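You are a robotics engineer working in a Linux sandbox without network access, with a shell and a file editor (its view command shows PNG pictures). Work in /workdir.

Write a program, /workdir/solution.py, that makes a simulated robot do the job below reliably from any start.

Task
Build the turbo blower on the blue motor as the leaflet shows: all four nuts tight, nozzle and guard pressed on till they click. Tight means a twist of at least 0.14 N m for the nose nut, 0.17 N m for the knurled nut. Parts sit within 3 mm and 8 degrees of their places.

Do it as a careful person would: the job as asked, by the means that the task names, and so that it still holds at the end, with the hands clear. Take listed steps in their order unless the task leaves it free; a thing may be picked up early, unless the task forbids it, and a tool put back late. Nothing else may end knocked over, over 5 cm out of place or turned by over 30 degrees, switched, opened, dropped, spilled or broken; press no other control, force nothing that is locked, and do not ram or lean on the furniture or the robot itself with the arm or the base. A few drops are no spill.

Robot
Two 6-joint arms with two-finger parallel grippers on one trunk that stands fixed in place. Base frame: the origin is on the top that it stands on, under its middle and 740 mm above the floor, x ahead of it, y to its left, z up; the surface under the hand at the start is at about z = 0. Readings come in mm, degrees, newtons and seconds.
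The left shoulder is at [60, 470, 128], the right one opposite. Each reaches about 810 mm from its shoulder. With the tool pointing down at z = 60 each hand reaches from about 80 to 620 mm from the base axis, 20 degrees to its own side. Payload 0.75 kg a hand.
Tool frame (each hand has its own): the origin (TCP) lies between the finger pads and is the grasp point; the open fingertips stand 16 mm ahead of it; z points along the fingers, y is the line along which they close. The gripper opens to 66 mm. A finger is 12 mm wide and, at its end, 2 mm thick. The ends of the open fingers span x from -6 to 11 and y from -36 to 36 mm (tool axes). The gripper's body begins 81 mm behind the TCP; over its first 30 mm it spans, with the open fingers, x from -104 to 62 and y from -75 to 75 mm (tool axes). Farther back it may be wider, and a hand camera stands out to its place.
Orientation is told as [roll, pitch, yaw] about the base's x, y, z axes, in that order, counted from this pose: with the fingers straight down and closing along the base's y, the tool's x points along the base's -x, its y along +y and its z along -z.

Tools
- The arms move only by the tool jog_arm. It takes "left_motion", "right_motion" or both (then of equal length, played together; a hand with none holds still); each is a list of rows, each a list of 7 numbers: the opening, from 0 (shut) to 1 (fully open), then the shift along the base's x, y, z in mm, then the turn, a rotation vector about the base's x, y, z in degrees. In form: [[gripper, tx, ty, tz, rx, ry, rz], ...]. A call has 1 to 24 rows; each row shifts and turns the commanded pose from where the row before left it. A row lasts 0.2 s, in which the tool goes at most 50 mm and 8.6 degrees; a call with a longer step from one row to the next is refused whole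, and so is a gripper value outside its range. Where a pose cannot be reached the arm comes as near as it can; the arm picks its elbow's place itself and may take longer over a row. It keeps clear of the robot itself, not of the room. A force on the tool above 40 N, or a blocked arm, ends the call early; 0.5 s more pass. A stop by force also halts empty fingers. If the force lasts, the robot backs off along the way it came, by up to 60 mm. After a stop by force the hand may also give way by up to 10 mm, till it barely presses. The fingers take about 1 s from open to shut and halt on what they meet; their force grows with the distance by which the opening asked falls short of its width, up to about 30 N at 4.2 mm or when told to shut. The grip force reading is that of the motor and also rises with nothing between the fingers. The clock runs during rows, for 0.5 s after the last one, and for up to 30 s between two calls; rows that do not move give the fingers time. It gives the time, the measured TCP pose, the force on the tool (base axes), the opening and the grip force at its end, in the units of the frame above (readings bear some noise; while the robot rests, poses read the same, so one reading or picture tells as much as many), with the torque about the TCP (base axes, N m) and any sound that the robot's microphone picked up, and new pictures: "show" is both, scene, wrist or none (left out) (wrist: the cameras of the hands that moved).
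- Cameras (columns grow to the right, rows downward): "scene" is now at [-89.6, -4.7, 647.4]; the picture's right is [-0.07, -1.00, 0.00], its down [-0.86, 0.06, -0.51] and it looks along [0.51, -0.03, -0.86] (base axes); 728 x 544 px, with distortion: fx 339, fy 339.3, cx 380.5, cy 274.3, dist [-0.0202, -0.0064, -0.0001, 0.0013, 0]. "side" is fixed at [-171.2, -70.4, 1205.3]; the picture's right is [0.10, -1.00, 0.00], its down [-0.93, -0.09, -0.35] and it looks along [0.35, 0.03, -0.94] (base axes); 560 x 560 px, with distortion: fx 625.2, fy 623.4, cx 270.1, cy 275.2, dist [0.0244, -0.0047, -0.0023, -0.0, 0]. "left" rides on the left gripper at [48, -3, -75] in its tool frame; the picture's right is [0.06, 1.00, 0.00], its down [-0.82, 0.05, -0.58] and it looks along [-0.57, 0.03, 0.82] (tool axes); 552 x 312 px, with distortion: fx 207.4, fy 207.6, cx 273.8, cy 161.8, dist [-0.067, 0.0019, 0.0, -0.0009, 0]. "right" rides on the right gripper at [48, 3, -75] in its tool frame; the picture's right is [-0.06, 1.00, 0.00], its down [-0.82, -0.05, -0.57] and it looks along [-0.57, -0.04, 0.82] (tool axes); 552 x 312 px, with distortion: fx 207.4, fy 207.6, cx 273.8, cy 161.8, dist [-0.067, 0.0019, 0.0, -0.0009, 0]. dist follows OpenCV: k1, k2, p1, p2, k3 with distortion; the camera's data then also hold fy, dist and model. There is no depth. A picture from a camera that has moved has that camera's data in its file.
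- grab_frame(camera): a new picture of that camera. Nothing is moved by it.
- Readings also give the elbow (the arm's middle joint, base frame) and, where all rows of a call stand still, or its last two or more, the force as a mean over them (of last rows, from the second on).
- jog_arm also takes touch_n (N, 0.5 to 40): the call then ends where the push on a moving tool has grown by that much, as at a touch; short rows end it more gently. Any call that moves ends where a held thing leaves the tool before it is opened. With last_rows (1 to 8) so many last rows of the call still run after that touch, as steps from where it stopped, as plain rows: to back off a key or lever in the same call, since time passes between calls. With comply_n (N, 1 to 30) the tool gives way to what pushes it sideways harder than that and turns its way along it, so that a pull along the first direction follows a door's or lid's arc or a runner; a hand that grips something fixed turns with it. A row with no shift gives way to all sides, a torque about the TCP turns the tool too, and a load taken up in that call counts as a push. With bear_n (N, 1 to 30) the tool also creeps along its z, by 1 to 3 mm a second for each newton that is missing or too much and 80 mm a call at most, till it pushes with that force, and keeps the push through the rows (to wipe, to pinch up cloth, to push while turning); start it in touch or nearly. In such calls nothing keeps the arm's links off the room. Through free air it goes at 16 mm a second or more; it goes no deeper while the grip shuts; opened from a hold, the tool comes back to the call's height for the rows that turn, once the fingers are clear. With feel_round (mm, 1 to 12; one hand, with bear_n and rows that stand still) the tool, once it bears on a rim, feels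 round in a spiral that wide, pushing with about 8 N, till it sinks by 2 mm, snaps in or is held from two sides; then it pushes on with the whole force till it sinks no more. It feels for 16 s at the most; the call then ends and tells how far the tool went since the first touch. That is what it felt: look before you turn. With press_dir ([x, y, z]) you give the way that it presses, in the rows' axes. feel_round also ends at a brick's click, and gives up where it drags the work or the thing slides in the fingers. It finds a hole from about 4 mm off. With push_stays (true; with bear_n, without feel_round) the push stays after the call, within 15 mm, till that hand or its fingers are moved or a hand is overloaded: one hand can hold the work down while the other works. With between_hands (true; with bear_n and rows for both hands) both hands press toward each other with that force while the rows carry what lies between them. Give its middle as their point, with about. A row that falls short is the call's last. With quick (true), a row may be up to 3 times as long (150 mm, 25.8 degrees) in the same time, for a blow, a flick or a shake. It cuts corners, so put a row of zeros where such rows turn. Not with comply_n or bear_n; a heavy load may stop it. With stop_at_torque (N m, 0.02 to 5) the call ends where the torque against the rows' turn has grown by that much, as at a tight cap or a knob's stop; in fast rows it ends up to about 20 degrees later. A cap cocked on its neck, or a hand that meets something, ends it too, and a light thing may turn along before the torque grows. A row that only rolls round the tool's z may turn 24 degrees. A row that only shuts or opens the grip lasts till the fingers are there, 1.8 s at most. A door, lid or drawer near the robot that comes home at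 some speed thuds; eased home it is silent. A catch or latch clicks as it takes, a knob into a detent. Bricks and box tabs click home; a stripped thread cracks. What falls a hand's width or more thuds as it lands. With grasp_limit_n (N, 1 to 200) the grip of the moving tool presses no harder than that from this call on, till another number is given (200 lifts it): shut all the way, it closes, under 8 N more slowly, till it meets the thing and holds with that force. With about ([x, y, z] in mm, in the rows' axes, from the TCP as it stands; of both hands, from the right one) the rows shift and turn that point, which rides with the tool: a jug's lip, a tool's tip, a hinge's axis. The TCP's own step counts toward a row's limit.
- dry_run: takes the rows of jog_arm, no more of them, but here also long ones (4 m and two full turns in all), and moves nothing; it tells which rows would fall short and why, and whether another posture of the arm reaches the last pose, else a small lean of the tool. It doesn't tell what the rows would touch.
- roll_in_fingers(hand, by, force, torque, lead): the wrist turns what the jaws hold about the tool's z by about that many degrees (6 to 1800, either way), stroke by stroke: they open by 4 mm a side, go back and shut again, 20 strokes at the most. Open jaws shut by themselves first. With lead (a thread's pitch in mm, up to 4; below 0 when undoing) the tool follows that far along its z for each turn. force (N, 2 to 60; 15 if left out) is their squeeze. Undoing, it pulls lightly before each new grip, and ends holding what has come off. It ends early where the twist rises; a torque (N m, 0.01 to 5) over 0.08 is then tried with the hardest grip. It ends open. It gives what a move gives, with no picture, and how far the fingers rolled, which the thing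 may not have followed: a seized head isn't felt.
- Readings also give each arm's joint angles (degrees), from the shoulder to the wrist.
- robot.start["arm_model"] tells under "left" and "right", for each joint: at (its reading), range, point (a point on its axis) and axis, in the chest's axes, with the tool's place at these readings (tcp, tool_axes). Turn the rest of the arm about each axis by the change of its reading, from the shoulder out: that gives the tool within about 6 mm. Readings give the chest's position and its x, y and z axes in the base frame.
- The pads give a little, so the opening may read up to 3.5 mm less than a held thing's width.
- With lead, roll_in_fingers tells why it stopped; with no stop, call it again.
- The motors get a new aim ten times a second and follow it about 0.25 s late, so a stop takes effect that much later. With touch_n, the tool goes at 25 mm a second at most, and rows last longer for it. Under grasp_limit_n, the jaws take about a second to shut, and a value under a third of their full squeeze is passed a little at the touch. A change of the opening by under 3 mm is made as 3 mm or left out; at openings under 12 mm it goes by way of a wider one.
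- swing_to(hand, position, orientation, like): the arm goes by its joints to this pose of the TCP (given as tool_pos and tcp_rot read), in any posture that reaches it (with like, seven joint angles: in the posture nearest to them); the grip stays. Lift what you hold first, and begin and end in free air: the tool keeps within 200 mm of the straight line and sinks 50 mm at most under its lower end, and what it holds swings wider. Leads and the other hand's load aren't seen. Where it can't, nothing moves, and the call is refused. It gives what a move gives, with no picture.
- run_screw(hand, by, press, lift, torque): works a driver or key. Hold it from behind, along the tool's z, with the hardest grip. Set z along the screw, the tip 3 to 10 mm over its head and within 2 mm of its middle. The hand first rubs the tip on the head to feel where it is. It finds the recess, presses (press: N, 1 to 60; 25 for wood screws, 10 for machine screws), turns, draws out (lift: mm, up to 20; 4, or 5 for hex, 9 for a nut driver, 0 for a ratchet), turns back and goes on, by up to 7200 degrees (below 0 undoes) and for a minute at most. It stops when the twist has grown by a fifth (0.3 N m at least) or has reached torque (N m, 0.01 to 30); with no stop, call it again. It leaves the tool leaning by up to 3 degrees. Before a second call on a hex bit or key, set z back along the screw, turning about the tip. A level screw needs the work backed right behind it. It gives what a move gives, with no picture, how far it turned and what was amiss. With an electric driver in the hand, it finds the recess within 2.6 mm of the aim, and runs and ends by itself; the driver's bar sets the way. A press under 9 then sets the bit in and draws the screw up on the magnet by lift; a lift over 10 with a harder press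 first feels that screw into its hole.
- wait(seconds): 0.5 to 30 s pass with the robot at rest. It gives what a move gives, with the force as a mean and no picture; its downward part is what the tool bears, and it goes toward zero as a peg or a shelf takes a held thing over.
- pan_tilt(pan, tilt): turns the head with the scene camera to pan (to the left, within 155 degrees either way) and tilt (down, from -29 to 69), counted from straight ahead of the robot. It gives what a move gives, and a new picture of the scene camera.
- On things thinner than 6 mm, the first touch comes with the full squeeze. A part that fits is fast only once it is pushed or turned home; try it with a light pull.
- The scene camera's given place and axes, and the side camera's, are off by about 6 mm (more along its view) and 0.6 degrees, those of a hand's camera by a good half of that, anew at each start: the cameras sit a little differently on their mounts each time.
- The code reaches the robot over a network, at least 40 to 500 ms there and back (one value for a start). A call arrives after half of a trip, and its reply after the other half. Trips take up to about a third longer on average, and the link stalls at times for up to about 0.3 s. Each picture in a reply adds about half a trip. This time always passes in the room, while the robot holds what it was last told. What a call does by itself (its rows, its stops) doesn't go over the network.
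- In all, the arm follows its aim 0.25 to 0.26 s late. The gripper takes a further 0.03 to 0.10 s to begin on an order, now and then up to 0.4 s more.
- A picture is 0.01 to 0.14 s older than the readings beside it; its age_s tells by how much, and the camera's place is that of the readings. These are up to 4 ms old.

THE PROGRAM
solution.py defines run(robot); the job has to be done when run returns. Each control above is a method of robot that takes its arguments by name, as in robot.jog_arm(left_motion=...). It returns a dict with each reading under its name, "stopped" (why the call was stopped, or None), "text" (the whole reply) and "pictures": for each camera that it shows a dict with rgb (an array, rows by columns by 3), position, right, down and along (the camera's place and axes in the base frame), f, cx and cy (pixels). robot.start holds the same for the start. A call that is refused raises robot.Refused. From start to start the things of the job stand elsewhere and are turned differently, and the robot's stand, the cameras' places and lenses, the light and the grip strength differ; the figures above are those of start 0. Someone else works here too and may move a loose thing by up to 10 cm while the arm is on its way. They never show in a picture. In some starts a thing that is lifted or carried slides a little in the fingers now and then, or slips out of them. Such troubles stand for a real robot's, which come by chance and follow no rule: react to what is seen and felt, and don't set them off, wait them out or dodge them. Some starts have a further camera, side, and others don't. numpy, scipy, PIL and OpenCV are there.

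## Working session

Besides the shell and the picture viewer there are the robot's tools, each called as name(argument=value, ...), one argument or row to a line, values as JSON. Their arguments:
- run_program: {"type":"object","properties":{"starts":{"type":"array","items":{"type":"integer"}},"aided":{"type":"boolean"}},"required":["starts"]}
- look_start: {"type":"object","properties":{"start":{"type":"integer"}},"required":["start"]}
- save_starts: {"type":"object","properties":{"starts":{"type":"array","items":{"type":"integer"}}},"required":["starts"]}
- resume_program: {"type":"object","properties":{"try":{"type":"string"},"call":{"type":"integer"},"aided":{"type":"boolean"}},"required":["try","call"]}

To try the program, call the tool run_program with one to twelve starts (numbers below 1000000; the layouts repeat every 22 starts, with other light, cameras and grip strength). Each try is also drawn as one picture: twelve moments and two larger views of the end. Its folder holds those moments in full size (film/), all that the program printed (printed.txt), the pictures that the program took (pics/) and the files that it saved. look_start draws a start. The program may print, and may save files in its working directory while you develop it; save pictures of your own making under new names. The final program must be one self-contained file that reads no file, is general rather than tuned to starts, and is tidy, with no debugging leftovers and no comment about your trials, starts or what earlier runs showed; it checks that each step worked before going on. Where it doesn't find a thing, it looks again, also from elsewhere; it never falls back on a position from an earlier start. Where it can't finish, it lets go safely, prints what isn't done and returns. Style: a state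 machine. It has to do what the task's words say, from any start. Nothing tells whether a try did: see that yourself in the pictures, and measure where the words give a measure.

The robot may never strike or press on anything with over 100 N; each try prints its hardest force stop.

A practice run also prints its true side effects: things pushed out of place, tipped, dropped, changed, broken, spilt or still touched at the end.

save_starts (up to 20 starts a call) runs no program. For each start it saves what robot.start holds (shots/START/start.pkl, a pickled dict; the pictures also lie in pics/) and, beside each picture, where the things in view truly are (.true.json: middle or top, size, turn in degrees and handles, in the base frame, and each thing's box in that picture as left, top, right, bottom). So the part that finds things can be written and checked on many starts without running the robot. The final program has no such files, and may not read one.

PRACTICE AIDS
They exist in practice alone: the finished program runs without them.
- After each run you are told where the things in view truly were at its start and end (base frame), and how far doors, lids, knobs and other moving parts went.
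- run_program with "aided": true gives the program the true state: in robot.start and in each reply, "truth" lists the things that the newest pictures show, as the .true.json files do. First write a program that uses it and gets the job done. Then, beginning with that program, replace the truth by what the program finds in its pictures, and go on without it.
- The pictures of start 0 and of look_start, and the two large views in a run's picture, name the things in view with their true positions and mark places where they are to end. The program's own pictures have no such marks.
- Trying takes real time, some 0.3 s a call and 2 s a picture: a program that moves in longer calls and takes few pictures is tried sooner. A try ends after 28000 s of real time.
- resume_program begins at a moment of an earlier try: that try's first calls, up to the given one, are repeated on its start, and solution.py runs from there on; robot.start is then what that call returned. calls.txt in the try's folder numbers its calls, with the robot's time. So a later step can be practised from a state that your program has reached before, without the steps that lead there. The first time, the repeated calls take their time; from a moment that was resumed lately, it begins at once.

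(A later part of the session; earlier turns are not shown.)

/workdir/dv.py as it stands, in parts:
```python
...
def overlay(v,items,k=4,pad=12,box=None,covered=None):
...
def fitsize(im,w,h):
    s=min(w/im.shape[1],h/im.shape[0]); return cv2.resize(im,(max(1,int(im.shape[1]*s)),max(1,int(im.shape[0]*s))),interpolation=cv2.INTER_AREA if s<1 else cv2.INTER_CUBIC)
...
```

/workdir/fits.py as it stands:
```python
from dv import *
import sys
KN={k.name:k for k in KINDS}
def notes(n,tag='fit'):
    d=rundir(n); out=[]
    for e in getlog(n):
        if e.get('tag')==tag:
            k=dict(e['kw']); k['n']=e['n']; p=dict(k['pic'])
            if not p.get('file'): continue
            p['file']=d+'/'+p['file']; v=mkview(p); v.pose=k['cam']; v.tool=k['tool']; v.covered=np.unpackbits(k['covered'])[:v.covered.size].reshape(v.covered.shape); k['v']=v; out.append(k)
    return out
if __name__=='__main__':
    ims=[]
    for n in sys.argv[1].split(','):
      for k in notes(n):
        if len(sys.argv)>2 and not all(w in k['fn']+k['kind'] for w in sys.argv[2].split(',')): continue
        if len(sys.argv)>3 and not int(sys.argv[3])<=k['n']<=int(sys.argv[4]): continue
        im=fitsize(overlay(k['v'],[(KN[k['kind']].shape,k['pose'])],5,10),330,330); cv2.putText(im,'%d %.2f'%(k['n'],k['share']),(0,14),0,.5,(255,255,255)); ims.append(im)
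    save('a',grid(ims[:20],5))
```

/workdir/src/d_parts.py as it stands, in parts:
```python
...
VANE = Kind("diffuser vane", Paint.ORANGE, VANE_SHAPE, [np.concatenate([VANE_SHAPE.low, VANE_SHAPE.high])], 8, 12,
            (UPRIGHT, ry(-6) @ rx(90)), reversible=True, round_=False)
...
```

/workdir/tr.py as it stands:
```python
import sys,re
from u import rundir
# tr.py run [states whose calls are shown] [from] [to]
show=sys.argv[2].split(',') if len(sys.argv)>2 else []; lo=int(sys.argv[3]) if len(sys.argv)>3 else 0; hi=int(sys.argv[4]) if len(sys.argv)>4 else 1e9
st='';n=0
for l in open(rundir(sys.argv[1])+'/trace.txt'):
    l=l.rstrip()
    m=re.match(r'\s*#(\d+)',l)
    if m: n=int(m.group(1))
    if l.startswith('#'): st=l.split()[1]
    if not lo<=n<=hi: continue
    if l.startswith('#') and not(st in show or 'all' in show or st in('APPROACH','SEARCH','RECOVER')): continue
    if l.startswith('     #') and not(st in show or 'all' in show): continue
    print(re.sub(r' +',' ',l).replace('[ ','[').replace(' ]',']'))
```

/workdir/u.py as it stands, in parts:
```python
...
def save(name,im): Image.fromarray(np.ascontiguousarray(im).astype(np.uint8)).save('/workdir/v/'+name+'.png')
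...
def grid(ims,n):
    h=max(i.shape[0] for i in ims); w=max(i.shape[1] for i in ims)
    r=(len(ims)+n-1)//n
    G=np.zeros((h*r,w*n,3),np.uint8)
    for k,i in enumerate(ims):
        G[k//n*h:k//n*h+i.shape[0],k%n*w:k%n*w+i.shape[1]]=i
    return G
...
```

```bash
cd /workdir && for s in 1 6 8 5; do n=$(grep -n "PRESS diffuser" runs/036_start$s/trace.txt | head -1 | cut -d: -f1); head -n $n runs/036_start$s/trace.txt | grep "in_hand" | tail -1 | sed 's/.*TRUE//'; done; python - <<'E'
from fits import *
np.set_printoptions(precision=1,suppress=True,linewidth=200)
ims=[]
for run,n in (('36_1',221),('36_6',337),('36_8',138),('36_5',322)):
    for k in notes(run):
        if k['n']==n and k['fn']=='in_hand':
            ims.append(fitsize(overlay(k['v'],[(VANE.shape,k['pose'])],6,25),420,420))
save('a',grid(ims,4))
E
python tr.py 36_8 SLOT,GRASP,CARRY 112 139 | sed 's/gf [0-9]* //' | cut -c1-230; grep -h "^#.*SLOT" -A12 runs/036_start*/trace.txt | grep -c "in_hand"
```

```text
 c[286. -85. 101.] z[ 88. 115.] yaw -83 tilt 7
 c[ 277. -148.  104.] z[ 89. 120.] yaw -28 tilt 15
 c[273. -43. 108.] z[ 93. 122.] yaw -133 tilt 10
 c[372.  18. 109.] z[ 94. 124.] yaw 74 tilt 12
 #112 l rows 3 w 7.3 F [-9. 3. 1.] rel [-0. -0.4 1. 0. 0.3 0.1]
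 #113 l rows 2 w 7.3 F [-1. 1. -9.] rel [-1.4 -0.9 -5.2 0. 0.1 0.]
 #114 l rows 8 w 7.3 F [-1. 1. -10.] rel [-2.5 -0.4 -56.4 -0.1 0. 0.2]
 in_hand diffuser vane share 0.70 n 56 seen 1.00 [0.5 0. 0.5 -0.5 0.1 -1.5] near 0.70 far 0.78 [-0.2 -0. 0.2 -2.1 8.2 -2.1] at [423.6 347.8 70.4] TRUE c[419. 355. 72.] z[57. 86.] yaw -14 tilt 9
#114 CARRY diffuser vane left 15 cpu 26
 #115 l rows 24 w 6.7 F [7. -18. 5.] rel [10.2 -1.3 27.2 0.4 -8.1 -0.1]
 in_hand diffuser vane share 0.53 n 42 seen 1.00 [2.3 0.1 0.1 0.1 0.3 1.4] near 0.53 far 0.60 [1.6 -0.2 -0.5 -1.9 8.7 0.8] at [260.5 -51.7 115.2] TRUE c[261. -46. 117.] z[105. 130.] yaw -131 tilt 2
#115 SLOT diffuser vane left 15 cpu 26
 #116 l rows 3 w 6.7 F [10. -24. 3.] rel [9.1 -1.4 14.4 0.2 -7.9 0.]
 #117 l rows 2 w 6.7 F [-10. 23. -6.] rel [11. 1. 13.8 -0.1 -8. 0.]
 #118 l rows 2 w 6.7 F [12. -25. 3.] rel [10.7 -0.9 11.2 -0.3 -7.9 0.1]
 #119 l rows 2 w 6.7 F [-10. 23. -5.] rel [11.1 0.7 15.8 -0.1 -7.9 0.1]
 #120 l rows 5 w 6.7 F [3. -5. 9.] rel [11. -0. 6.9 -0.4 -7.8 -0.]
 #121 l rows 7 w 6.7 F [11. -25. 3.] rel [1.3 -0.4 3.7 -0.1 -8.1 -0.3]
 #122 l rows 5 w 6.7 F [11. -25. 4.] rel [0.6 -0.5 5.5 -0.1 -7.3 -0.5]
 #123 l rows 4 w 6.7 F [-9. 24. 0.] rel [-1.6 1.5 8.2 0.7 -0.4 0.1]
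 #124 l rows 5 w 6.7 F [-2. 9. 6.] rel [-0.3 1.7 7.8 0.8 -0.3 -0.]
 #125 l rows 14 w 6.7 F [5. -11. 5.] rel [1.4 7. 11.4 0.1 -0. 0.2]
 #126 l rows 3 w 7.3 F [6. -15. 4.] rel [1.2 6.8 9.7 0. 0.1 0.2]
 #127 l rows 3 w 6.7 F [1. -3. 2.] rel [0.1 7.5 9.9 0.2 0.3 0.2]
 #128 l rows 6 w 6.7 F [-6. 12. -2.] rel [1.9 7.3 16.4 0.2 0.1 0.1]
 in_hand diffuser vane share 0.53 n 42 seen 1.00 [1.3 0.3 0.3 0.1 -0.1 0.7] near 0.53 far 0.72 [-1. -0.3 3.1 -1.3 11.4 -0.2] at [272.5 -52.4 104.8] TRUE c[273. -45. 110.] z[95. 124.] yaw -132 tilt 9
 #129 l rows 3 w 6.7 F [12. -27. 4.] rel [10.5 0.3 12.9 -0.4 -7.6 0.2]
 #130 l rows 5 w 6.7 F [8. -18. 5.] rel [10.6 -0.1 5.5 -0.3 -7.9 -0.1]
 #131 l rows 7 w 6.7 F [11. -25. 2.] rel [-0.7 0.2 3.1 -0.5 -7.9 -0.1]
 #132 l rows 5 w 6.7 F [12. -24. 3.] rel [-1.3 -0. 3. -0.2 -7. -0.4]
 #133 l rows 4 w 6.7 F [-10. 23. -2.] rel [-2.4 1.8 5.1 0.5 -0.1 0.1]
 #134 l rows 5 w 6.7 F [-5. 14. 3.] rel [-0.1 0.2 4.2 0.3 0.1 0.1]
 #135 l rows 14 w 6.7 F [7. -18. 6.] rel [1.1 6.9 8.4 0.1 0.1 0.2]
 #136 l rows 3 w 7.3 F [10. -23. 6.] rel [0.5 6.8 4.9 0.1 0.2 0.2]
 #137 l rows 3 w 6.7 F [-2. 5. -4.] rel [0.2 7.1 5.1 0.2 0.3 0.2]
 #138 l rows 5 w 6.7 F [-10. 23. -5.] rel [1.8 6.3 16. 0.1 0. 0.]
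 in_hand diffuser vane share 0.47 n 38 seen 1.00 [-0.4 -0.2 0.3 0.1 0.5 -0.5] near 0.47 far 0.72 [-2.2 -0.6 1.4 -1.3 11.7 -1.1] at [272.6 -50.3 104.2] TRUE c[273. -43. 108.] z[93. 122.] yaw -133 tilt 10
 #139 l rows 3 w 6.7 F [12. -27. 3.] rel [10.8 -0.4 12.6 -0.3 -7.6 -0.1]
4
```

View /workdir/v/a.png

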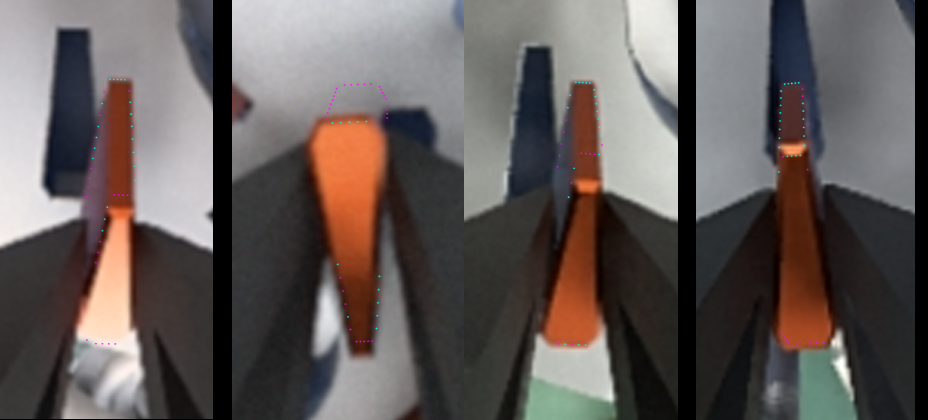

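```bash
cd /workdir; wc -l src/*
```

```text
    98 src/a_geom.py
   217 src/b_vision.py
   120 src/c_shapes.py
   119 src/d_parts.py
   250 src/e_arm.py
   160 src/f_room.py
   140 src/g_cal.py
   287 src/h_plan.py
   228 src/j_find.py
    91 src/k_look.py
   562 src/m_build.py
  2272 total
```

```bash
cd /workdir; cat src/m_build.py | head -420
```

```text
# ---------------------------------------------------------------- the job

State = enum.Enum("State", "SURVEY CALIBRATE NEXT SEARCH APPROACH SHOVE GRASP CARRY SET_DOWN SLOT INSERT TIGHTEN PRESS "
                           "RELEASE CHECK RECOVER GIVE_UP FINISH DONE")
PARKED = {side: pose(DOWN, (290, shoulder[1], 290)) for side, shoulder in SHOULDERS.items()}
HEAD_POSES = ((0, 59), (15, 54), (-15, 54), (0, 66))
VANE_IN = ([(11, 2.5, 8)], [(-2, 0.5, 8)])  # stretches of a vane's way, as arguments of tipped
VANE_HOME = ([(-2, 0, 7, 4), (-2, 0, 7, -4), (-2, 0, 7)], [(-1, -2, 0)], [(-1, -2, 0, 3), (-1, -2, 0, -3), (0, -2, 0)])
STROKE_END, THREAD_TURNS = 160.0, 6
PADS = np.array([1.0, 0, 14])  # the middle of a nut in the tool's frame
MOST_SETBACKS, MOST_TURNS = 8, 90  # for one step: mishaps, and turns of the state machine


class Builder:
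    """The state machine; each state is the method of its name and returns the next state."""

    def __init__(self, robot):
        self.robot = robot
        self.arms = [Arm(robot, side) for side in SHOULDERS]
        self.room = Room()
        self.head_error = np.zeros(3)
        self.state = State.SURVEY
        self.steps, self.filled, self.refuted = list(STEPS), [], []
        self.arm = self.thing = self.choice = self.hold = None
        self.width = self.gripped = self.rise = 0.0
        self.setbacks = self.turns = self.misses = 0
        self.trouble = self.lost_at = None
        self.calibrated = self.secured = False

    def run(self):
        while self.state is not State.DONE:
            self.state = self.advance()

    def advance(self):
        self.turns += 1
        if self.turns == MOST_TURNS and self.steps:
            self.trouble = "it does not get on"
            return State.GIVE_UP
        try:
            return getattr(self, self.state.name.lower())()
        except (Halted, Blocked, self.robot.Refused) as trouble:
            self.setbacks += 1
            self.trouble = str(trouble)
            if self.state is State.FINISH:
                return State.FINISH if self.setbacks < MOST_SETBACKS + 4 else State.DONE
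            if self.state is State.GIVE_UP:
                return State.FINISH
            return State.RECOVER if self.setbacks < MOST_SETBACKS and self.room.leaflet is not None else State.GIVE_UP

    # ------------------------------------------------------------ what the states share

    @property
    def step(self):
        return self.steps[0]

    def planner(self, thing):
        seats = [seat for seat in self.step.seats if not any(seat is taken for taken in self.filled)]
        return Planner(self.arms, self.room, self.step, seats, thing)

    def go(self, arm, tool, opening=None, margin=22.0, look=False):
        """Bring a hand to a pose through free air, the other one out of its way first."""
        for other in self.arms:
            if other is not arm and tool is not PARKED[arm.side]:
                self.park(other)
        if not arm.aim_known:
            arm.fix_aim()
        load = self.thing if self.hold is not None and arm is self.arm else None
        opening = arm.opening if opening is None else opening
        solids, balls = self.room.solids(without=load), hand_balls(arm.width if load else min(arm.width, opening))
        if load:
            balls = np.concatenate([balls, load_balls(load.kind, self.hold)])
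        path = route(arm, solids, arm.solve(tool), balls, margin, 18 if load and load.kind is CASING else 40)
        path = np.concatenate([[arm.goal - arm.trim] * (3 if opening < arm.opening - 9 else 1), path, path[-1:]])
        room = gaps(solids, arm.tool_at(path), hand_balls(opening))
        cramped = np.logical_or.accumulate(room[::-1] < min(10, room[-1] - 1))[::-1]  # the fingers open after the last tight spot
        arm.trim = np.zeros(6)
        return arm.follow(path, openings=np.where(cramped, min(opening, arm.opening), opening), look=look)

    def park(self, arm):
        if remoteness(arm.tool, PARKED[arm.side]) > 60:
            self.go(arm, PARKED[arm.side], FULL_OPENING)

    def head_view(self):
        view = View(self.robot.grab_frame(camera="scene")["pictures"]["scene"])
        view.pose = shift(*self.head_error) @ view.pose
        view.covered = view.cover([hull for arm in self.arms for hull in arm.hulls])
        return view

    def candidates(self):
        """The loose things that are the next part, or else those that may turn out to be it."""
        kind = self.step.kind
        things = [thing for thing in self.room.loose if all(norm(thing.middle - spot) > 15 for spot in self.refuted)]
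        return ([thing for thing in things if thing.kind is kind] or
                [thing for thing in things if thing.kind.paint is kind.paint is Paint.BRASS and thing.clarity < 1.2])

    def height(self):
        """How far the held part is above its seat."""
        return (self.arm.tool @ self.hold)[2, 3] - self.choice.part[2, 3]

    def check_hold(self, view):
        """See how the part sits in the fingers now; return how far it has moved there."""
        if self.arm.width < 0.5 * self.gripped:
            raise Halted("the %s has left the fingers" % self.thing.kind.name)
        before, self.hold = self.hold, inv(view.tool) @ in_hand(view, self.thing.kind, self.hold).pose
        return remoteness(self.hold, before)

    # ------------------------------------------------------------ getting to know the bench

    def survey(self):
        """With the hands out of the picture, find the motor, the leaflet and the rack."""
        for arm in self.arms:
            arm.fix_aim()
            arm.follow(spaced(arm, [arm.joints, arm.solve(PARKED[arm.side])], 40)[1:], rest=2)
        for pan, tilt in HEAD_POSES:
            view = View(self.robot.pan_tilt(pan=pan, tilt=tilt)["pictures"]["scene"])
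            plate = find_plate(view, shift(310, 0, PLATE_HEIGHT), 170)
            self.room.motor = shift(*view.on_level(view.pixels(plate.pose[:3, 3]), PLATE_HEIGHT)[0])
            if plate.share > 0.7 and furnish(self.room, view):
                take_stock(self.room, view)
                return State.CALIBRATE
        self.room.leaflet = None
        raise Blocked("the motor, the rack or the leaflet is not in sight")

    def calibrate(self):
        """Look at the plate from many postures, which tells each arm's errors and shows what lies round the motor."""
        calibration, pictures = Calibration(self.arms, self.room), []
        for arm in self.arms:
            arm.offsets, arm.mount, views = np.zeros(6), arm.nominal_mount, []
            for tool in calibration.viewpoints(arm, 11):
                views.append(self.go(arm, tool, margin=40, look=True))
                pictures.append((arm, arm.reply))
                calibration.add_plate(arm, views[-1])
            calibration.add_fingers(arm, views)
            if calibration.count(arm) < 6:
                raise Blocked("the %s camera does not make out the motor" % arm.side)
        self.park(self.arms[-1])
        view = self.head_view()
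        self.head_error = (self.room.motor - find_plate(view, self.room.motor, 24, (-10, 0, 10)).pose)[:3, 3]
        view.pose = shift(*self.head_error) @ view.pose
        furnish(self.room, view)
        self.room.loose = []
        for view in [view] + [arm.view(reply) for arm, reply in pictures]:
            take_stock(self.room, view)
        self.calibrated = True
        return State.NEXT

    def next(self):
        if not self.steps:
            return State.FINISH
        take_stock(self.room, self.head_view())
        things = self.candidates()
        if not things:
            return State.SEARCH
        self.thing = min(things, key=lambda thing: self.planner(thing).take().cost + 2 * (thing.clarity < 0.25))
        return State.APPROACH

    def search(self):
        """Look for the next part from the head, then with the hands' cameras, first where the head cannot see."""
        for arm in self.arms:
            self.park(arm)
        view = self.head_view()
        take_stock(self.room, view)
        places = grid_of(600, 20) + (0, 0, 10)
        places = places[(places[:, 0] > -60) & (distances(self.room.solids(), places).min(1) > 4)]
        worths = np.where(sight_gaps(self.room.solids(), places, view.pose[:3, 3]) < 8, 30.0, 1.0)
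        if self.lost_at is not None:
            worths *= 1 + 30 * np.exp(-(norm((places - self.lost_at)[:, :2]) / 130) ** 2)
        for _ in range(14):
            if self.candidates():
                return State.NEXT
            spot = lookout(self.arms, self.room, places, worths, (150, 250))
            view = self.go(spot.arm, spot.tool, FULL_OPENING, look=True)
            take_stock(self.room, view)
            if self.lost_at is not None:
                take_stock(self.room, view, PLATE_HEIGHT)
            clear = sight_gaps(self.room.solids(), places, view.pose[:3, 3]) > 5
            worths[clear & view.shows(view.pixels(places)) & (np.abs(view.scale(places) - 2.6) < 2)] *= 0.03
        self.refuted = []
        self.setbacks += 2
        raise Blocked("the %s is not to be found" % self.step.kind.name)

    # ------------------------------------------------------------ taking a part

    def inspect(self, view):
        """Tell from a close picture what the chosen thing is and just how it lies."""
        thing = self.thing
        paint = take_stock(self.room, view, thing.level)
        if not view.shows(view.pixels(thing.middle)):
            return False
        kind, fit = examine(view, paint, thing, view.covered if thing.level else view.cover(self.room.screens()))
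        if fit.share < 0.42 or fit.seen < 0.45:
            return False
        thing.kind, thing.pose, thing.clarity = kind, fit.pose, max(view.scale(thing.middle), 1.2)
        if thing not in self.room.loose:
            self.room.loose.append(thing)
        return True

    def approach(self):
        """Bring a hand before the part and look at it; plan anew if it lies otherwise than was thought."""
        thing = self.thing
        choice = self.planner(thing).take()
        seen = False
        if choice.arm:
            self.arm = choice.arm
            thing.failed_grips.append(choice.tool)  # till the hand has got there
            seen = self.inspect(self.go(choice.arm, choice.tool @ shift(z=-BACK_OFF), opening_for(choice.width), look=True))
            thing.failed_grips.pop()
        if not seen and thing in self.room.loose:
            points = np.concatenate(thing.hulls)
            spot = lookout([choice.arm] if choice.arm else self.arms, self.room, points, np.ones(len(points)),
                           np.array([100, 150]) + 1.5 * thing.kind.radius, thing)
            seen = self.inspect(self.go(spot.arm, spot.tool, FULL_OPENING, look=True))
            if not seen and thing in self.room.loose:
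                self.room.loose.remove(thing)
                self.refuted.append(thing.middle)
        if not seen or thing.kind is not self.step.kind:
            return State.NEXT
        self.choice = self.planner(thing).take()
        if not self.choice.arm or len(thing.failed_grips) > 2:
            return State.SHOVE
        if choice.arm is not self.choice.arm or remoteness(self.choice.tool, choice.tool) > 16:
            return State.APPROACH
        outside = self.choice.tool @ shift(z=-BACK_OFF)
        if remoteness(outside, self.arm.aimed) > 16 or self.arm.opening != opening_for(self.choice.width):
            self.go(self.arm, outside, opening_for(self.choice.width))
        return State.GRASP

    def shove(self):
        """Push a part that cannot be gripped where it lies to a better place."""
        thing = self.thing
        thing.moves, thing.failed_grips = thing.moves + 1, []
        choice = self.planner(thing).shove()
        if not choice.arm:
            raise Blocked("the %s cannot be gripped where it lies" % thing.kind.name)
        arm, before = choice.arm, thing.middle
        self.arm, move = arm, carry(choice.part, thing.kind.middle) - before
        if self.inspect(self.go(arm, choice.tool @ shift(z=-BACK_OFF), 0, look=True)):
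            if norm(thing.middle - before) > 10:
                return State.APPROACH
            choice.tool = shift(*thing.middle - before) @ choice.tool
        arm.slide(choice.tool, 6)
        arm.settle(choice.tool, FINGERTIPS, 2.5, 1.5, tries=3)
        arm.slide(shift(*move + 5 * unit(move)) @ choice.tool, 4)
        thing.pose, thing.clarity = shift(*move) @ thing.pose, 0.2
        arm.slide(shift(*-4 * unit(move)) @ arm.aimed @ shift(z=-BACK_OFF), 8)
        return State.APPROACH

    def grasp(self):
        arm, choice, thing, kind = self.arm, self.choice, self.thing, self.thing.kind
        thing.failed_grips.append(choice.tool)
        near = shift(z=-(kind.height - kind.tips + 6))
        view = arm.slide(choice.tool @ near, look=True, rest=2)
        fit = sharpen(view, kind, choice.part, 2, view.covered if thing.level else view.cover(self.room.screens()))
        if fit.seen > 0.45 and fit.share < 0.25:
            raise Halted("the %s is no longer there" % kind.name)
        if fit.seen > 0.6 and fit.share > 0.5:
            middle = carry(choice.part, kind.middle)
            moved = shift(*(carry(fit.pose, kind.middle) - middle) * (1, 1, 0))
            turned = pose(rz(turn_vector(fit.pose @ inv(choice.part))[2]), middle) @ shift(*-middle)
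            choice.tool, choice.part = moved @ choice.tool, moved @ turned @ choice.part
        arm.settle(choice.tool @ near, FINGERTIPS, 1.8, 4)
        if thing.flat:  # the fingertips have to touch the ground
            for depth in (4, 7, 10):
                arm.slide(shift(z=-depth) @ choice.tool, 4)
                if (arm.tool - arm.aimed)[2, 3] > 2.5:
                    break
        else:
            arm.slide(choice.tool, 6)
            arm.settle(choice.tool, FINGERTIPS, 1.5, 2.0, tries=3)
        arm.grip(0, kind.squeeze)
        if not -6.5 < arm.width - choice.width < 3:
            raise Halted("the fingers have not closed on the %s" % kind.name)
        self.hold, self.width, self.gripped = inv(arm.tool) @ choice.part, choice.width, arm.width
        self.hold[1, 3] -= carry(self.hold, (kind.tips + 2) * UP)[1]
        lifted = shift(z=5) @ arm.aimed
        arm.slide(lifted, 3, rest=0)
        view = arm.slide(lifted @ shift(z=5 - BACK_OFF), 8, look=True)
        if remoteness(self.hold, squared(kind, self.hold)) > 4:
            self.hold = max(self.hold, squared(kind, self.hold), key=lambda hold: in_hand(view, kind, hold).share)
        self.check_hold(view)
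        thing.level, thing.failed_grips, self.misses = 0.0, [], 0
        return State.CARRY

    def carry(self):
        """Bring the part over its seat, or over a free spot from which it can be taken in a better way."""
        choice = self.planner(self.thing).put(self.arm, self.hold, self.width, self.misses < 2)
        if not choice.arm:
            raise Blocked("there is no place for the %s" % self.thing.kind.name)
        self.choice = choice
        outside = shift(z=18) @ choice.part if choice.seat is None else choice.part @ self.step.lead_in
        if self.check_hold(self.go(self.arm, shift(z=7) @ outside @ inv(self.hold), look=True)) > 6:
            return State.CARRY
        choice.tool = choice.part @ inv(self.hold)
        return State.SET_DOWN if choice.seat is None else State.SLOT if self.thing.kind is VANE else State.INSERT

    def set_down(self):
        arm, choice = self.arm, self.choice
        foot = self.hold[:3, 3]
        arm.slide(shift(z=4) @ choice.tool, 8)
        arm.settle(shift(z=4) @ choice.tool, foot, 2.0, 1.0)
        arm.slide(shift(z=-2) @ choice.tool, 2)
        arm.grip(opening_for(self.width))
        self.thing.pose = shift(*(carry(arm.tool, foot) - choice.part[:3, 3]) * (1, 1, 0)) @ choice.part
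        self.thing.moves += 1
        self.hold = None
        arm.slide(arm.aimed @ shift(z=-BACK_OFF), 8)
        return State.APPROACH

    # ------------------------------------------------------------ fitting it

    def slot(self):
        """Dip a vane's thin end into its slot, slide it to the slot's end, and swing the thick end till it drops in."""
        arm, seat = self.arm, self.choice.part
        self.misses += 1
        for _ in range(3):
            lead_in = seat @ self.step.lead_in @ inv(self.hold)
            arm.slide(lead_in, 5)
            arm.settle(lead_in, carry(self.hold, (-15, 0, 0)), 0.9, 2.5)
            self.guide(seat, VANE_IN)
            drift = carry(inv(self.choice.part) @ arm.tool @ self.hold, (-15, 0, 0))[1]
            self.guide(seat, VANE_HOME)
            if self.height() < 3.2:
                arm.grip(0, LOOSE)
                with contextlib.suppress(Halted):
                    self.guide(seat, [[(0, -5, 0)]])
                return self.leave()
            self.stand_vane()
            seat = seat @ shift(y=-np.clip(0.8 * drift, -2, 2))
        raise Halted("the vane does not go into its slot")

    def guide(self, seat, way):
        for stretch in way:
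            self.arm.slide([seat @ tipped(*stop) @ inv(self.hold) for stop in stretch], 2.5)

    def stand_vane(self):
        """A vane that was pressed may have turned in the fingers; stand it on the plate beside its slot to level it."""
        arm, seat = self.arm, self.choice.part
        self.guide(seat, [[(2, 12, 0), (2, 12, 0, 0, 7), (2, SLOT_DEPTH - 3, 0, 0, 7)]])
        arm.grip(0, LOOSE)
        arm.grip(0, FIRM)
        standing = untwist(inv(seat) @ arm.tool @ self.hold)
        self.hold = inv(arm.tool) @ seat @ twist(standing * (1, 1, 0, 0, 0, 1) + (0, 0, SLOT_DEPTH, 0, 0, 0))
        self.check_hold(arm.slide(seat @ tipped(2, 14, 0, 0, 7) @ inv(self.hold), 3, look=True))

    def insert(self):
        """Lower a part onto the shaft, a stud or the inlet as far as it goes by itself."""
        arm, step, choice = self.arm, self.step, self.choice
        lead_in = choice.part @ step.lead_in @ inv(self.hold)
        self.misses += 1
        arm.slide(lead_in, 5)
        arm.settle(lead_in, self.hold[:3, 3], 0.7, 3.5)
        self.lower(max(step.entry - 10, step.stays - 5), 2, max(step.entry - 4, (step.entry + step.stays) / 2))
        if choice.seat[2, 3] < 0:
            above_step = shift(z=SHAFT_STEP - choice.seat[2, 3] + 6) @ choice.tool
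            arm.slide(above_step, 6)
            arm.settle(above_step, self.hold[:3, 3], 1.0, 5)
        if step.entry - step.stays > 7:
            self.lower(step.stays - 4, 5, step.stays + 2.8)
        if not step.kind.round and abs(turn_vector(inv(choice.part) @ arm.tool @ self.hold)[2]) > 5:
            raise Halted("the %s is beside the studs" % step.kind.name)
        return self.leave()

    def lower(self, aim, pace, enough):
        """Lower the part toward a height over its seat; if it stays higher than enough, feel for the way in."""
        arm = self.arm
        self.check_hold(arm.slide(shift(z=aim) @ self.choice.tool, pace, look=True))
        if self.height() > enough:
            self.check_hold(arm.send([arm.row()] * 3, look=True, bear_n=4, feel_round=3, press_dir=[0, 0, -1]))
            if self.height() > enough:
                raise Halted("the %s does not go in" % self.thing.kind.name)
            self.choice.tool = shift(z=-self.height()) @ arm.tool

    def leave(self):
        """From here on the part counts as being on the motor."""
        step = self.step
        self.rise = np.clip(self.height(), 0, step.stays + 2 * bool(step.pressing))
        self.secured = not (step.needed or step.pressing)
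        self.thing.pose, self.hold = self.choice.part, None
        self.room.loose.remove(self.thing)
        self.room.built.append(self.thing)
        return State.TIGHTEN if step.needed else State.RELEASE

    def round_nut(self):
        """The pose, at the wrist's present turn, in which the fingers are on either side of the nut."""
        tool = pose(self.choice.tool[:3, :3])
        tool = tool @ pose(rz(bearing_of((inv(tool) @ self.arm.tool)[:, 0])))
        return shift(*carry(self.choice.part, (self.rise + self.step.kind.tips + 2) * UP) - carry(tool, PADS)) @ tool

    def regrip(self, roll):
        """Let go of the nut, wind the wrist back to this angle and take the nut again."""
        arm, kind = self.arm, self.step.kind
        arm.grip(kind.width + 9)
        if arm.rolled > roll + 1:
            arm.settle(self.round_nut(), PADS, 3, 5, tries=2)
            arm.roll(roll - arm.rolled)
        arm.settle(self.round_nut(), PADS, 1.6, 2.2, tries=4)
        arm.relax()
        arm.grip(0, FIRM)
        if arm.width < 0.6 * kind.width:
            raise Halted("the %s is not on its thread" % kind.name)

    def wrench(self):
        """Turn on by short steps till the fingers slip on the nut and wander off; return the most twist that was felt."""
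        arm, twists = self.arm, []
        start = carry(arm.tool, PADS)
        while len(twists) < 4 and norm(carry(arm.tool, PADS) - start) < 2.5:
            arm.roll(12, 7)
            twists.append(arm.twist)
        return max(twists)

    def tighten(self):
        """Run a nut down by long strokes of the wrist, then wrench it till two grips have each shown it tight."""
        arm, step = self.arm, self.step
        seated, proofs = False, 0
        for _ in range(24):
            self.regrip(STROKE_END - 60 if seated else -STROKE_END)
            before = arm.rolled
            if seated:
                felt = self.wrench()
                seated, proofs = felt > 0.125, proofs + (felt > step.needed + 0.04)
```

```bash
cd /workdir; sed -n 420,562p src/m_build.py; cat src/k_look.py
```

```text
                seated, proofs = felt > 0.125, proofs + (felt > step.needed + 0.04)
            else:
                try:
                    arm.roll(STROKE_END - before, 14, stop_at_torque=0.1)
                except Halted as stop:
                    seated = "torque" in str(stop)
            self.rise = max(self.rise - step.stays / THREAD_TURNS * (arm.rolled - before) / 360, 0)
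            if proofs == 2:
                self.secured, self.rise = True, 0.0
                return State.RELEASE
        raise Halted("the %s does not get tight" % step.kind.name)

    def press(self):
        """Push a part home with the fingers' ends, harder and harder, till it clicks or is down."""
        step = self.step
        opening, height = step.pressing
        choice, tip = presser(self.arms, self.room.solids(self.thing), carry(self.choice.part, height * UP), opening)
        arm = self.arm = choice.arm
        self.go(arm, shift(z=max(step.entry + 12 - height, self.rise + 16)) @ choice.tool, opening, margin=12)
        touching, aside = False, np.zeros(2)
        for force in (8, 13, 18, 24, 30, 38, 46, 55):
            if not touching:
                arm.slide(shift(z=self.rise + 9) @ choice.tool, 6)
                arm.settle(shift(z=self.rise + 9) @ choice.tool, tip, 0.9, 4)
                arm.slide(shift(z=self.rise - 4) @ choice.tool, 3)
            *astray, self.rise = carry(arm.tool - choice.tool, tip)
            aside = np.clip(aside - np.multiply(astray, norm(astray) > 1), -6, 6)  # straightens a part that is cocked
            try:
                arm.push(shift(*aside, self.rise) @ choice.tool, tip, force)
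                self.rise, touching = carry(arm.tool - choice.tool, tip)[2], True
            except Halted:
                arm.fix_aim()
                touching = False
            self.secured = self.clicked() if step.clicks else force > 20 and (step.kind is VANE or self.rise < force / 30 - 0.2)
            if self.secured:
                self.rise = 0.0
                return State.RELEASE
        raise Halted("the %s does not go home" % step.kind.name)

    def clicked(self):
        return any(arm.snapped for arm in self.arms)

    def release(self):
        """Let go, and draw the hand up till it is clear of the part."""
        arm, step = self.arm, self.step
        if arm.opening == 0:
            arm.grip(min(self.width + 8, FULL_OPENING), FIRM)
        top = self.choice.part[2, 3] + max(step.kind.height + self.rise, step.entry) + 14
        arm.slide(shift(z=max(top - carry(arm.aimed, FINGERTIPS)[2], 10)) @ arm.aimed, 8, rest=0)
        self.secured |= step.clicks and self.clicked()
        return State.CHECK

    def views_of_seat(self, seat):
        """Pictures of the part on the motor, from where the hand is and from elsewhere; of a vane only from its side."""
        kind = self.step.kind
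        if kind is not VANE:
            yield self.arm.look()
        points = np.maximum(carry(seat, kind.points), (-np.inf, -np.inf, PLATE_HEIGHT + 4))
        for arm in sorted(self.arms, key=lambda arm: arm is not self.arm):
            with contextlib.suppress(Blocked):
                spot = lookout([arm], self.room, points, np.ones(len(points)), np.array([100, 150]) + kind.radius, self.thing,
                               seat[:3, 1] * (kind is VANE))
                yield self.go(arm, spot.tool, FULL_OPENING, look=True)

    def check(self):
        """See that the part sits where it belongs; then fasten it, or go on to the next."""
        step, thing = self.step, self.thing
        seat = shift(z=self.rise * (step.kind is not VANE)) @ self.choice.part
        fits = (on_motor(view, step.kind, seat) for view in self.views_of_seat(seat))
        fit = next((fit for fit in fits if fit.share > 0.45 and fit.seen > 0.5), None)
        if not fit:
            self.room.built.remove(thing)
            self.lost_at, self.thing = thing.middle, None
            raise Halted("the %s is not in its seat" % step.kind.name)
        if step.kind is VANE:
            self.rise = max((carry(fit.pose, VANE.middle) - thing.middle)[2] + 1, 0)
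            self.secured = self.rise < 3.5 and abs(turn_vector(inv(seat) @ fit.pose)[1]) < 4.5
        if not self.secured and step.pressing:
            return State.PRESS
        if not self.secured:
            self.go(self.arm, shift(z=step.kind.height + 20) @ self.choice.tool, step.kind.width + 9)
            self.arm.slide(shift(z=self.rise + 3) @ self.choice.tool, 6)
            return State.TIGHTEN
        self.filled.append(self.choice.seat)
        self.steps.pop(0)
        self.setbacks = self.turns = 0
        self.refuted, self.lost_at, self.thing = [], None, None
        for arm in self.arms:
            arm.snapped = False
        return State.NEXT

    # ------------------------------------------------------------ mishaps, and the end

    def recover(self):
        """Draw back from whatever went wrong, with the part if it is still in the fingers."""
        if not self.calibrated:
            return State.CALIBRATE
        arm = self.arm
        if arm is None or self.thing is None:
            return State.NEXT
        arm.fix_aim()
        if self.hold is not None:
            arm.grip(0, self.step.kind.squeeze)
            if arm.width < 0.5 * self.gripped:
                self.lost_at = (arm.tool @ self.hold)[:3, 3]
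                if self.choice.seat is not None and norm((self.lost_at - self.choice.part[:3, 3])[:2]) < 15:
                    self.leave()  # it may have dropped into its seat
                else:
                    self.room.loose.remove(self.thing)
                self.hold = None
        if self.thing in self.room.built:
            return State.RELEASE
        if self.hold is None and arm.opening == 0:
            arm.grip(opening_for(self.thing.kind.width))
        tips = carry(arm.tool, FINGERTIPS)
        if norm((tips - self.room.motor[:3, 3])[:2]) < PLATE_RADIUS and tips[2] > PLATE_HEIGHT:
            clear = self.room.motor[2, 3] + self.step.seats[0][2, 3] + self.step.entry + self.step.kind.height + 12
            arm.slide(shift(z=max(clear - tips[2], 5)) @ arm.aimed, 5)
        elif tips[2] < 60:
            arm.slide(arm.aimed @ shift(z=-40), 6)
        return State.NEXT if self.hold is None else State.CARRY

    def give_up(self):
        """Put down what is held, and say what is left to do."""
        left = collections.Counter(step.kind.name for step in self.steps)
        print("Not finished (%s). Not fitted: %s." % (self.trouble, ", ".join("%d %s" % (n, name) for name, n in left.items())))
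        self.steps, step = [], self.step
        if self.hold is not None:
            self.choice = Planner(self.arms, self.room, step, step.seats, self.thing).onto_bench(self.arm, self.hold, self.width)
            if self.choice.arm:
                self.go(self.arm, shift(z=25) @ self.choice.tool)
                self.set_down()
        return State.FINISH

    def finish(self):
        if self.room.leaflet is not None:
            for arm in self.arms:
                self.park(arm)
        return State.DONE


def run(robot):
    Builder(robot).run()
# ---------------------------------------------------------------- a close look at one part

def turned_onto_lugs(view, kind, frame, covered):
    """The casing's pose turned about its axis till it meets the holes in its lugs, if they show; any other part's as it is."""
    if kind is not CASING:
        return frame
    edges = kind.shape.edges(carry(inv(frame), view.pose[:3, 3]))
    holes = edges[(norm(edges.points[:, :2]) > 71) & (edges.cue == DARK)]
    frames = frame @ np.array([pose(rz(yaw)) for yaw in np.arange(-25, 25.1, 0.5)])
    scores = edge_scores(view, holes, frames, covered)
    return frames[scores.argmax()] if scores.max() > 0.48 else frame


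def sharpen(view, kind, frame, doubt, covered=None):
    """Fit a part that rests on a level, within so many mm of a guess."""
    turning = not kind.round or frame[2, 2] < 0.9
    middle = shift(*carry(frame, kind.middle))
    starts = []
    for yaw in (-12, -6, 0, 6, 12) if turning else (0,):
        turned = middle @ pose(rz(yaw)) @ inv(middle) @ frame
        edges = kind.shape.edges(carry(inv(turned), view.pose[:3, 3]))
        frames = shifted(turned, grid_of(doubt, 1.0))
        scores = edge_scores(view, edges[::len(edges.points) // 70 + 1], frames, covered)
        starts.append((scores.max(), frames[scores.argmax()]))
    start = max(starts, key=lambda entry: entry[0])[1]
    spread = spread_about(shift(*carry(start, kind.middle)), start, (2, 2, 0.8, 0.3, 0.3, 6 if turning else 0.01))
    fit = fit_shape(view, kind.shape, start, spread, (4, 3, 2, 1.5, 1.5), covered)
    start = turned_onto_lugs(view, kind, fit.pose, covered)
    return fit if start is fit.pose else fit_shape(view, kind.shape, start, spread, (2, 1.5, 1.5), covered)


def examine(view, paint, thing, covered):
    """Of all that a thing may be, and all the ways it may lie, the kind and the fit that a close picture bears out best."""
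    pixel, reach = view.pixels(thing.middle), int(doubt_of(thing) * view.scale(thing.middle))
    score, frame = best_cover(view, paint, thing.kind, thing.pose, reach)
    guesses = [(score * (1 if thing.kind is VANE else 1.08), thing.kind, frame)]
    for kind in (BEARING, KNURLED_NUT) if thing.kind.paint is Paint.BRASS else (thing.kind,):
        for rest in kind.rests:
            score, frame = covers(view, paint, kind, rest, pixel, reach, thing.level)[0]
            guesses.append((score, kind, frame))
            if kind is VANE:
                middle = shift(*carry(frame, kind.middle))
                score, frame = best_cover(view, paint, kind, middle @ pose(rz(180)) @ inv(middle) @ frame, 6)
                guesses.append((score, kind, frame))
    most = max(score for score, _, _ in guesses)
    fits = [(score / most if most > 9 else 0, kind, sharpen(view, kind, frame, 3, covered)) for score, kind, frame in guesses]
    return max(fits, key=lambda entry: entry[0] + entry[2].share)[1:]


def fit_displaced(view, shape, guess, axes, tight, loose, covered):
    """Fit a part that should be within the tight deviations (along and about these axes) but may be within the loose."""
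    spread = spread_about(axes, guess, tight)
    near = fit_shape(view, shape, guess, spread, (5, 4, 3, 2, 1.5, 1.5), covered)
    spread = spread_about(axes, guess, loose)
    steps = np.random.default_rng(0).uniform(-1.6, 1.6, (1500, 6)) * loose
    frames = np.tile(np.eye(4), (len(steps), 1, 1))
    frames[:, :3, :3], frames[:, :3, 3] = Rotation.from_rotvec(steps[:, 3:], degrees=True).as_matrix(), steps[:, :3]
    frames = axes @ frames @ inv(axes) @ guess
    edges = shape.edges(carry(inv(guess), view.pose[:3, 3]))
    scores = edge_scores(view, edges[::len(edges.points) // 70 + 1], frames, covered)
    far = max((fit_shape(view, shape, guess, spread, (5, 4, 3, 2, 1.5, 1.5), covered, start)
               for start in (near.pose, *frames[np.argsort(-scores)[:2]])), key=lambda fit: fit.share)
    best = far if near.share < 0.45 and far.share > near.share + 0.2 else near
    best.both = near, far
    return best


def in_hand(view, kind, hold):
    """Fit a part that the fingers hold; they hide nothing of what lies between them."""
    guess = view.tool @ hold
    covered = view.covered & ~view.cover([carry(guess, kind.hulls[0])], 3, onto=0 * view.covered)
    for _ in range(2):
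        fit = fit_displaced(view, kind.shape, guess, view.tool @ shift(3, 0, 14), np.array([1, 0.5, 0.5, 0.7, 0.7, 2]),
                            np.array([3, 0.6, 3.5, 1.2, 8, 3]), covered)
        guess = turned_onto_lugs(view, kind, fit.pose, covered)
        if remoteness(guess, fit.pose) < 1.2:
            break
    return fit


def on_motor(view, kind, seat):
    """Fit a part that was left in its seat, where one end of a vane may have stayed up."""
    if kind is not VANE:
        return fit_displaced(view, BeforeGrey(kind.shape), seat, seat, np.array([0.6, 0.6, 0.5, 0.6, 0.6, 1]),
                             np.array([0.7, 0.7, 5, 1, 1, 1]), view.covered)
    middle = seat @ shift(*kind.middle)
    spread = spread_about(middle, seat, (1.5, 0.7, 2, 1.5, 8, 1.5))
    starts = [middle @ pose(ry(tilt), rise * UP) @ shift(*-kind.middle)
              for tilt, rise in ((0, 0), (8, 2), (-8, 2), (16, 4), (-16, 4), (0, SLOT_DEPTH))]
    fits = [fit_shape(view, SEATED_VANE_SHAPE, seat, spread, (4, 3, 2, 1.5, 1.5), start=start) for start in starts]
    return max(fits, key=lambda fit: fit.share + 0.1 * (fit is fits[0]))
```

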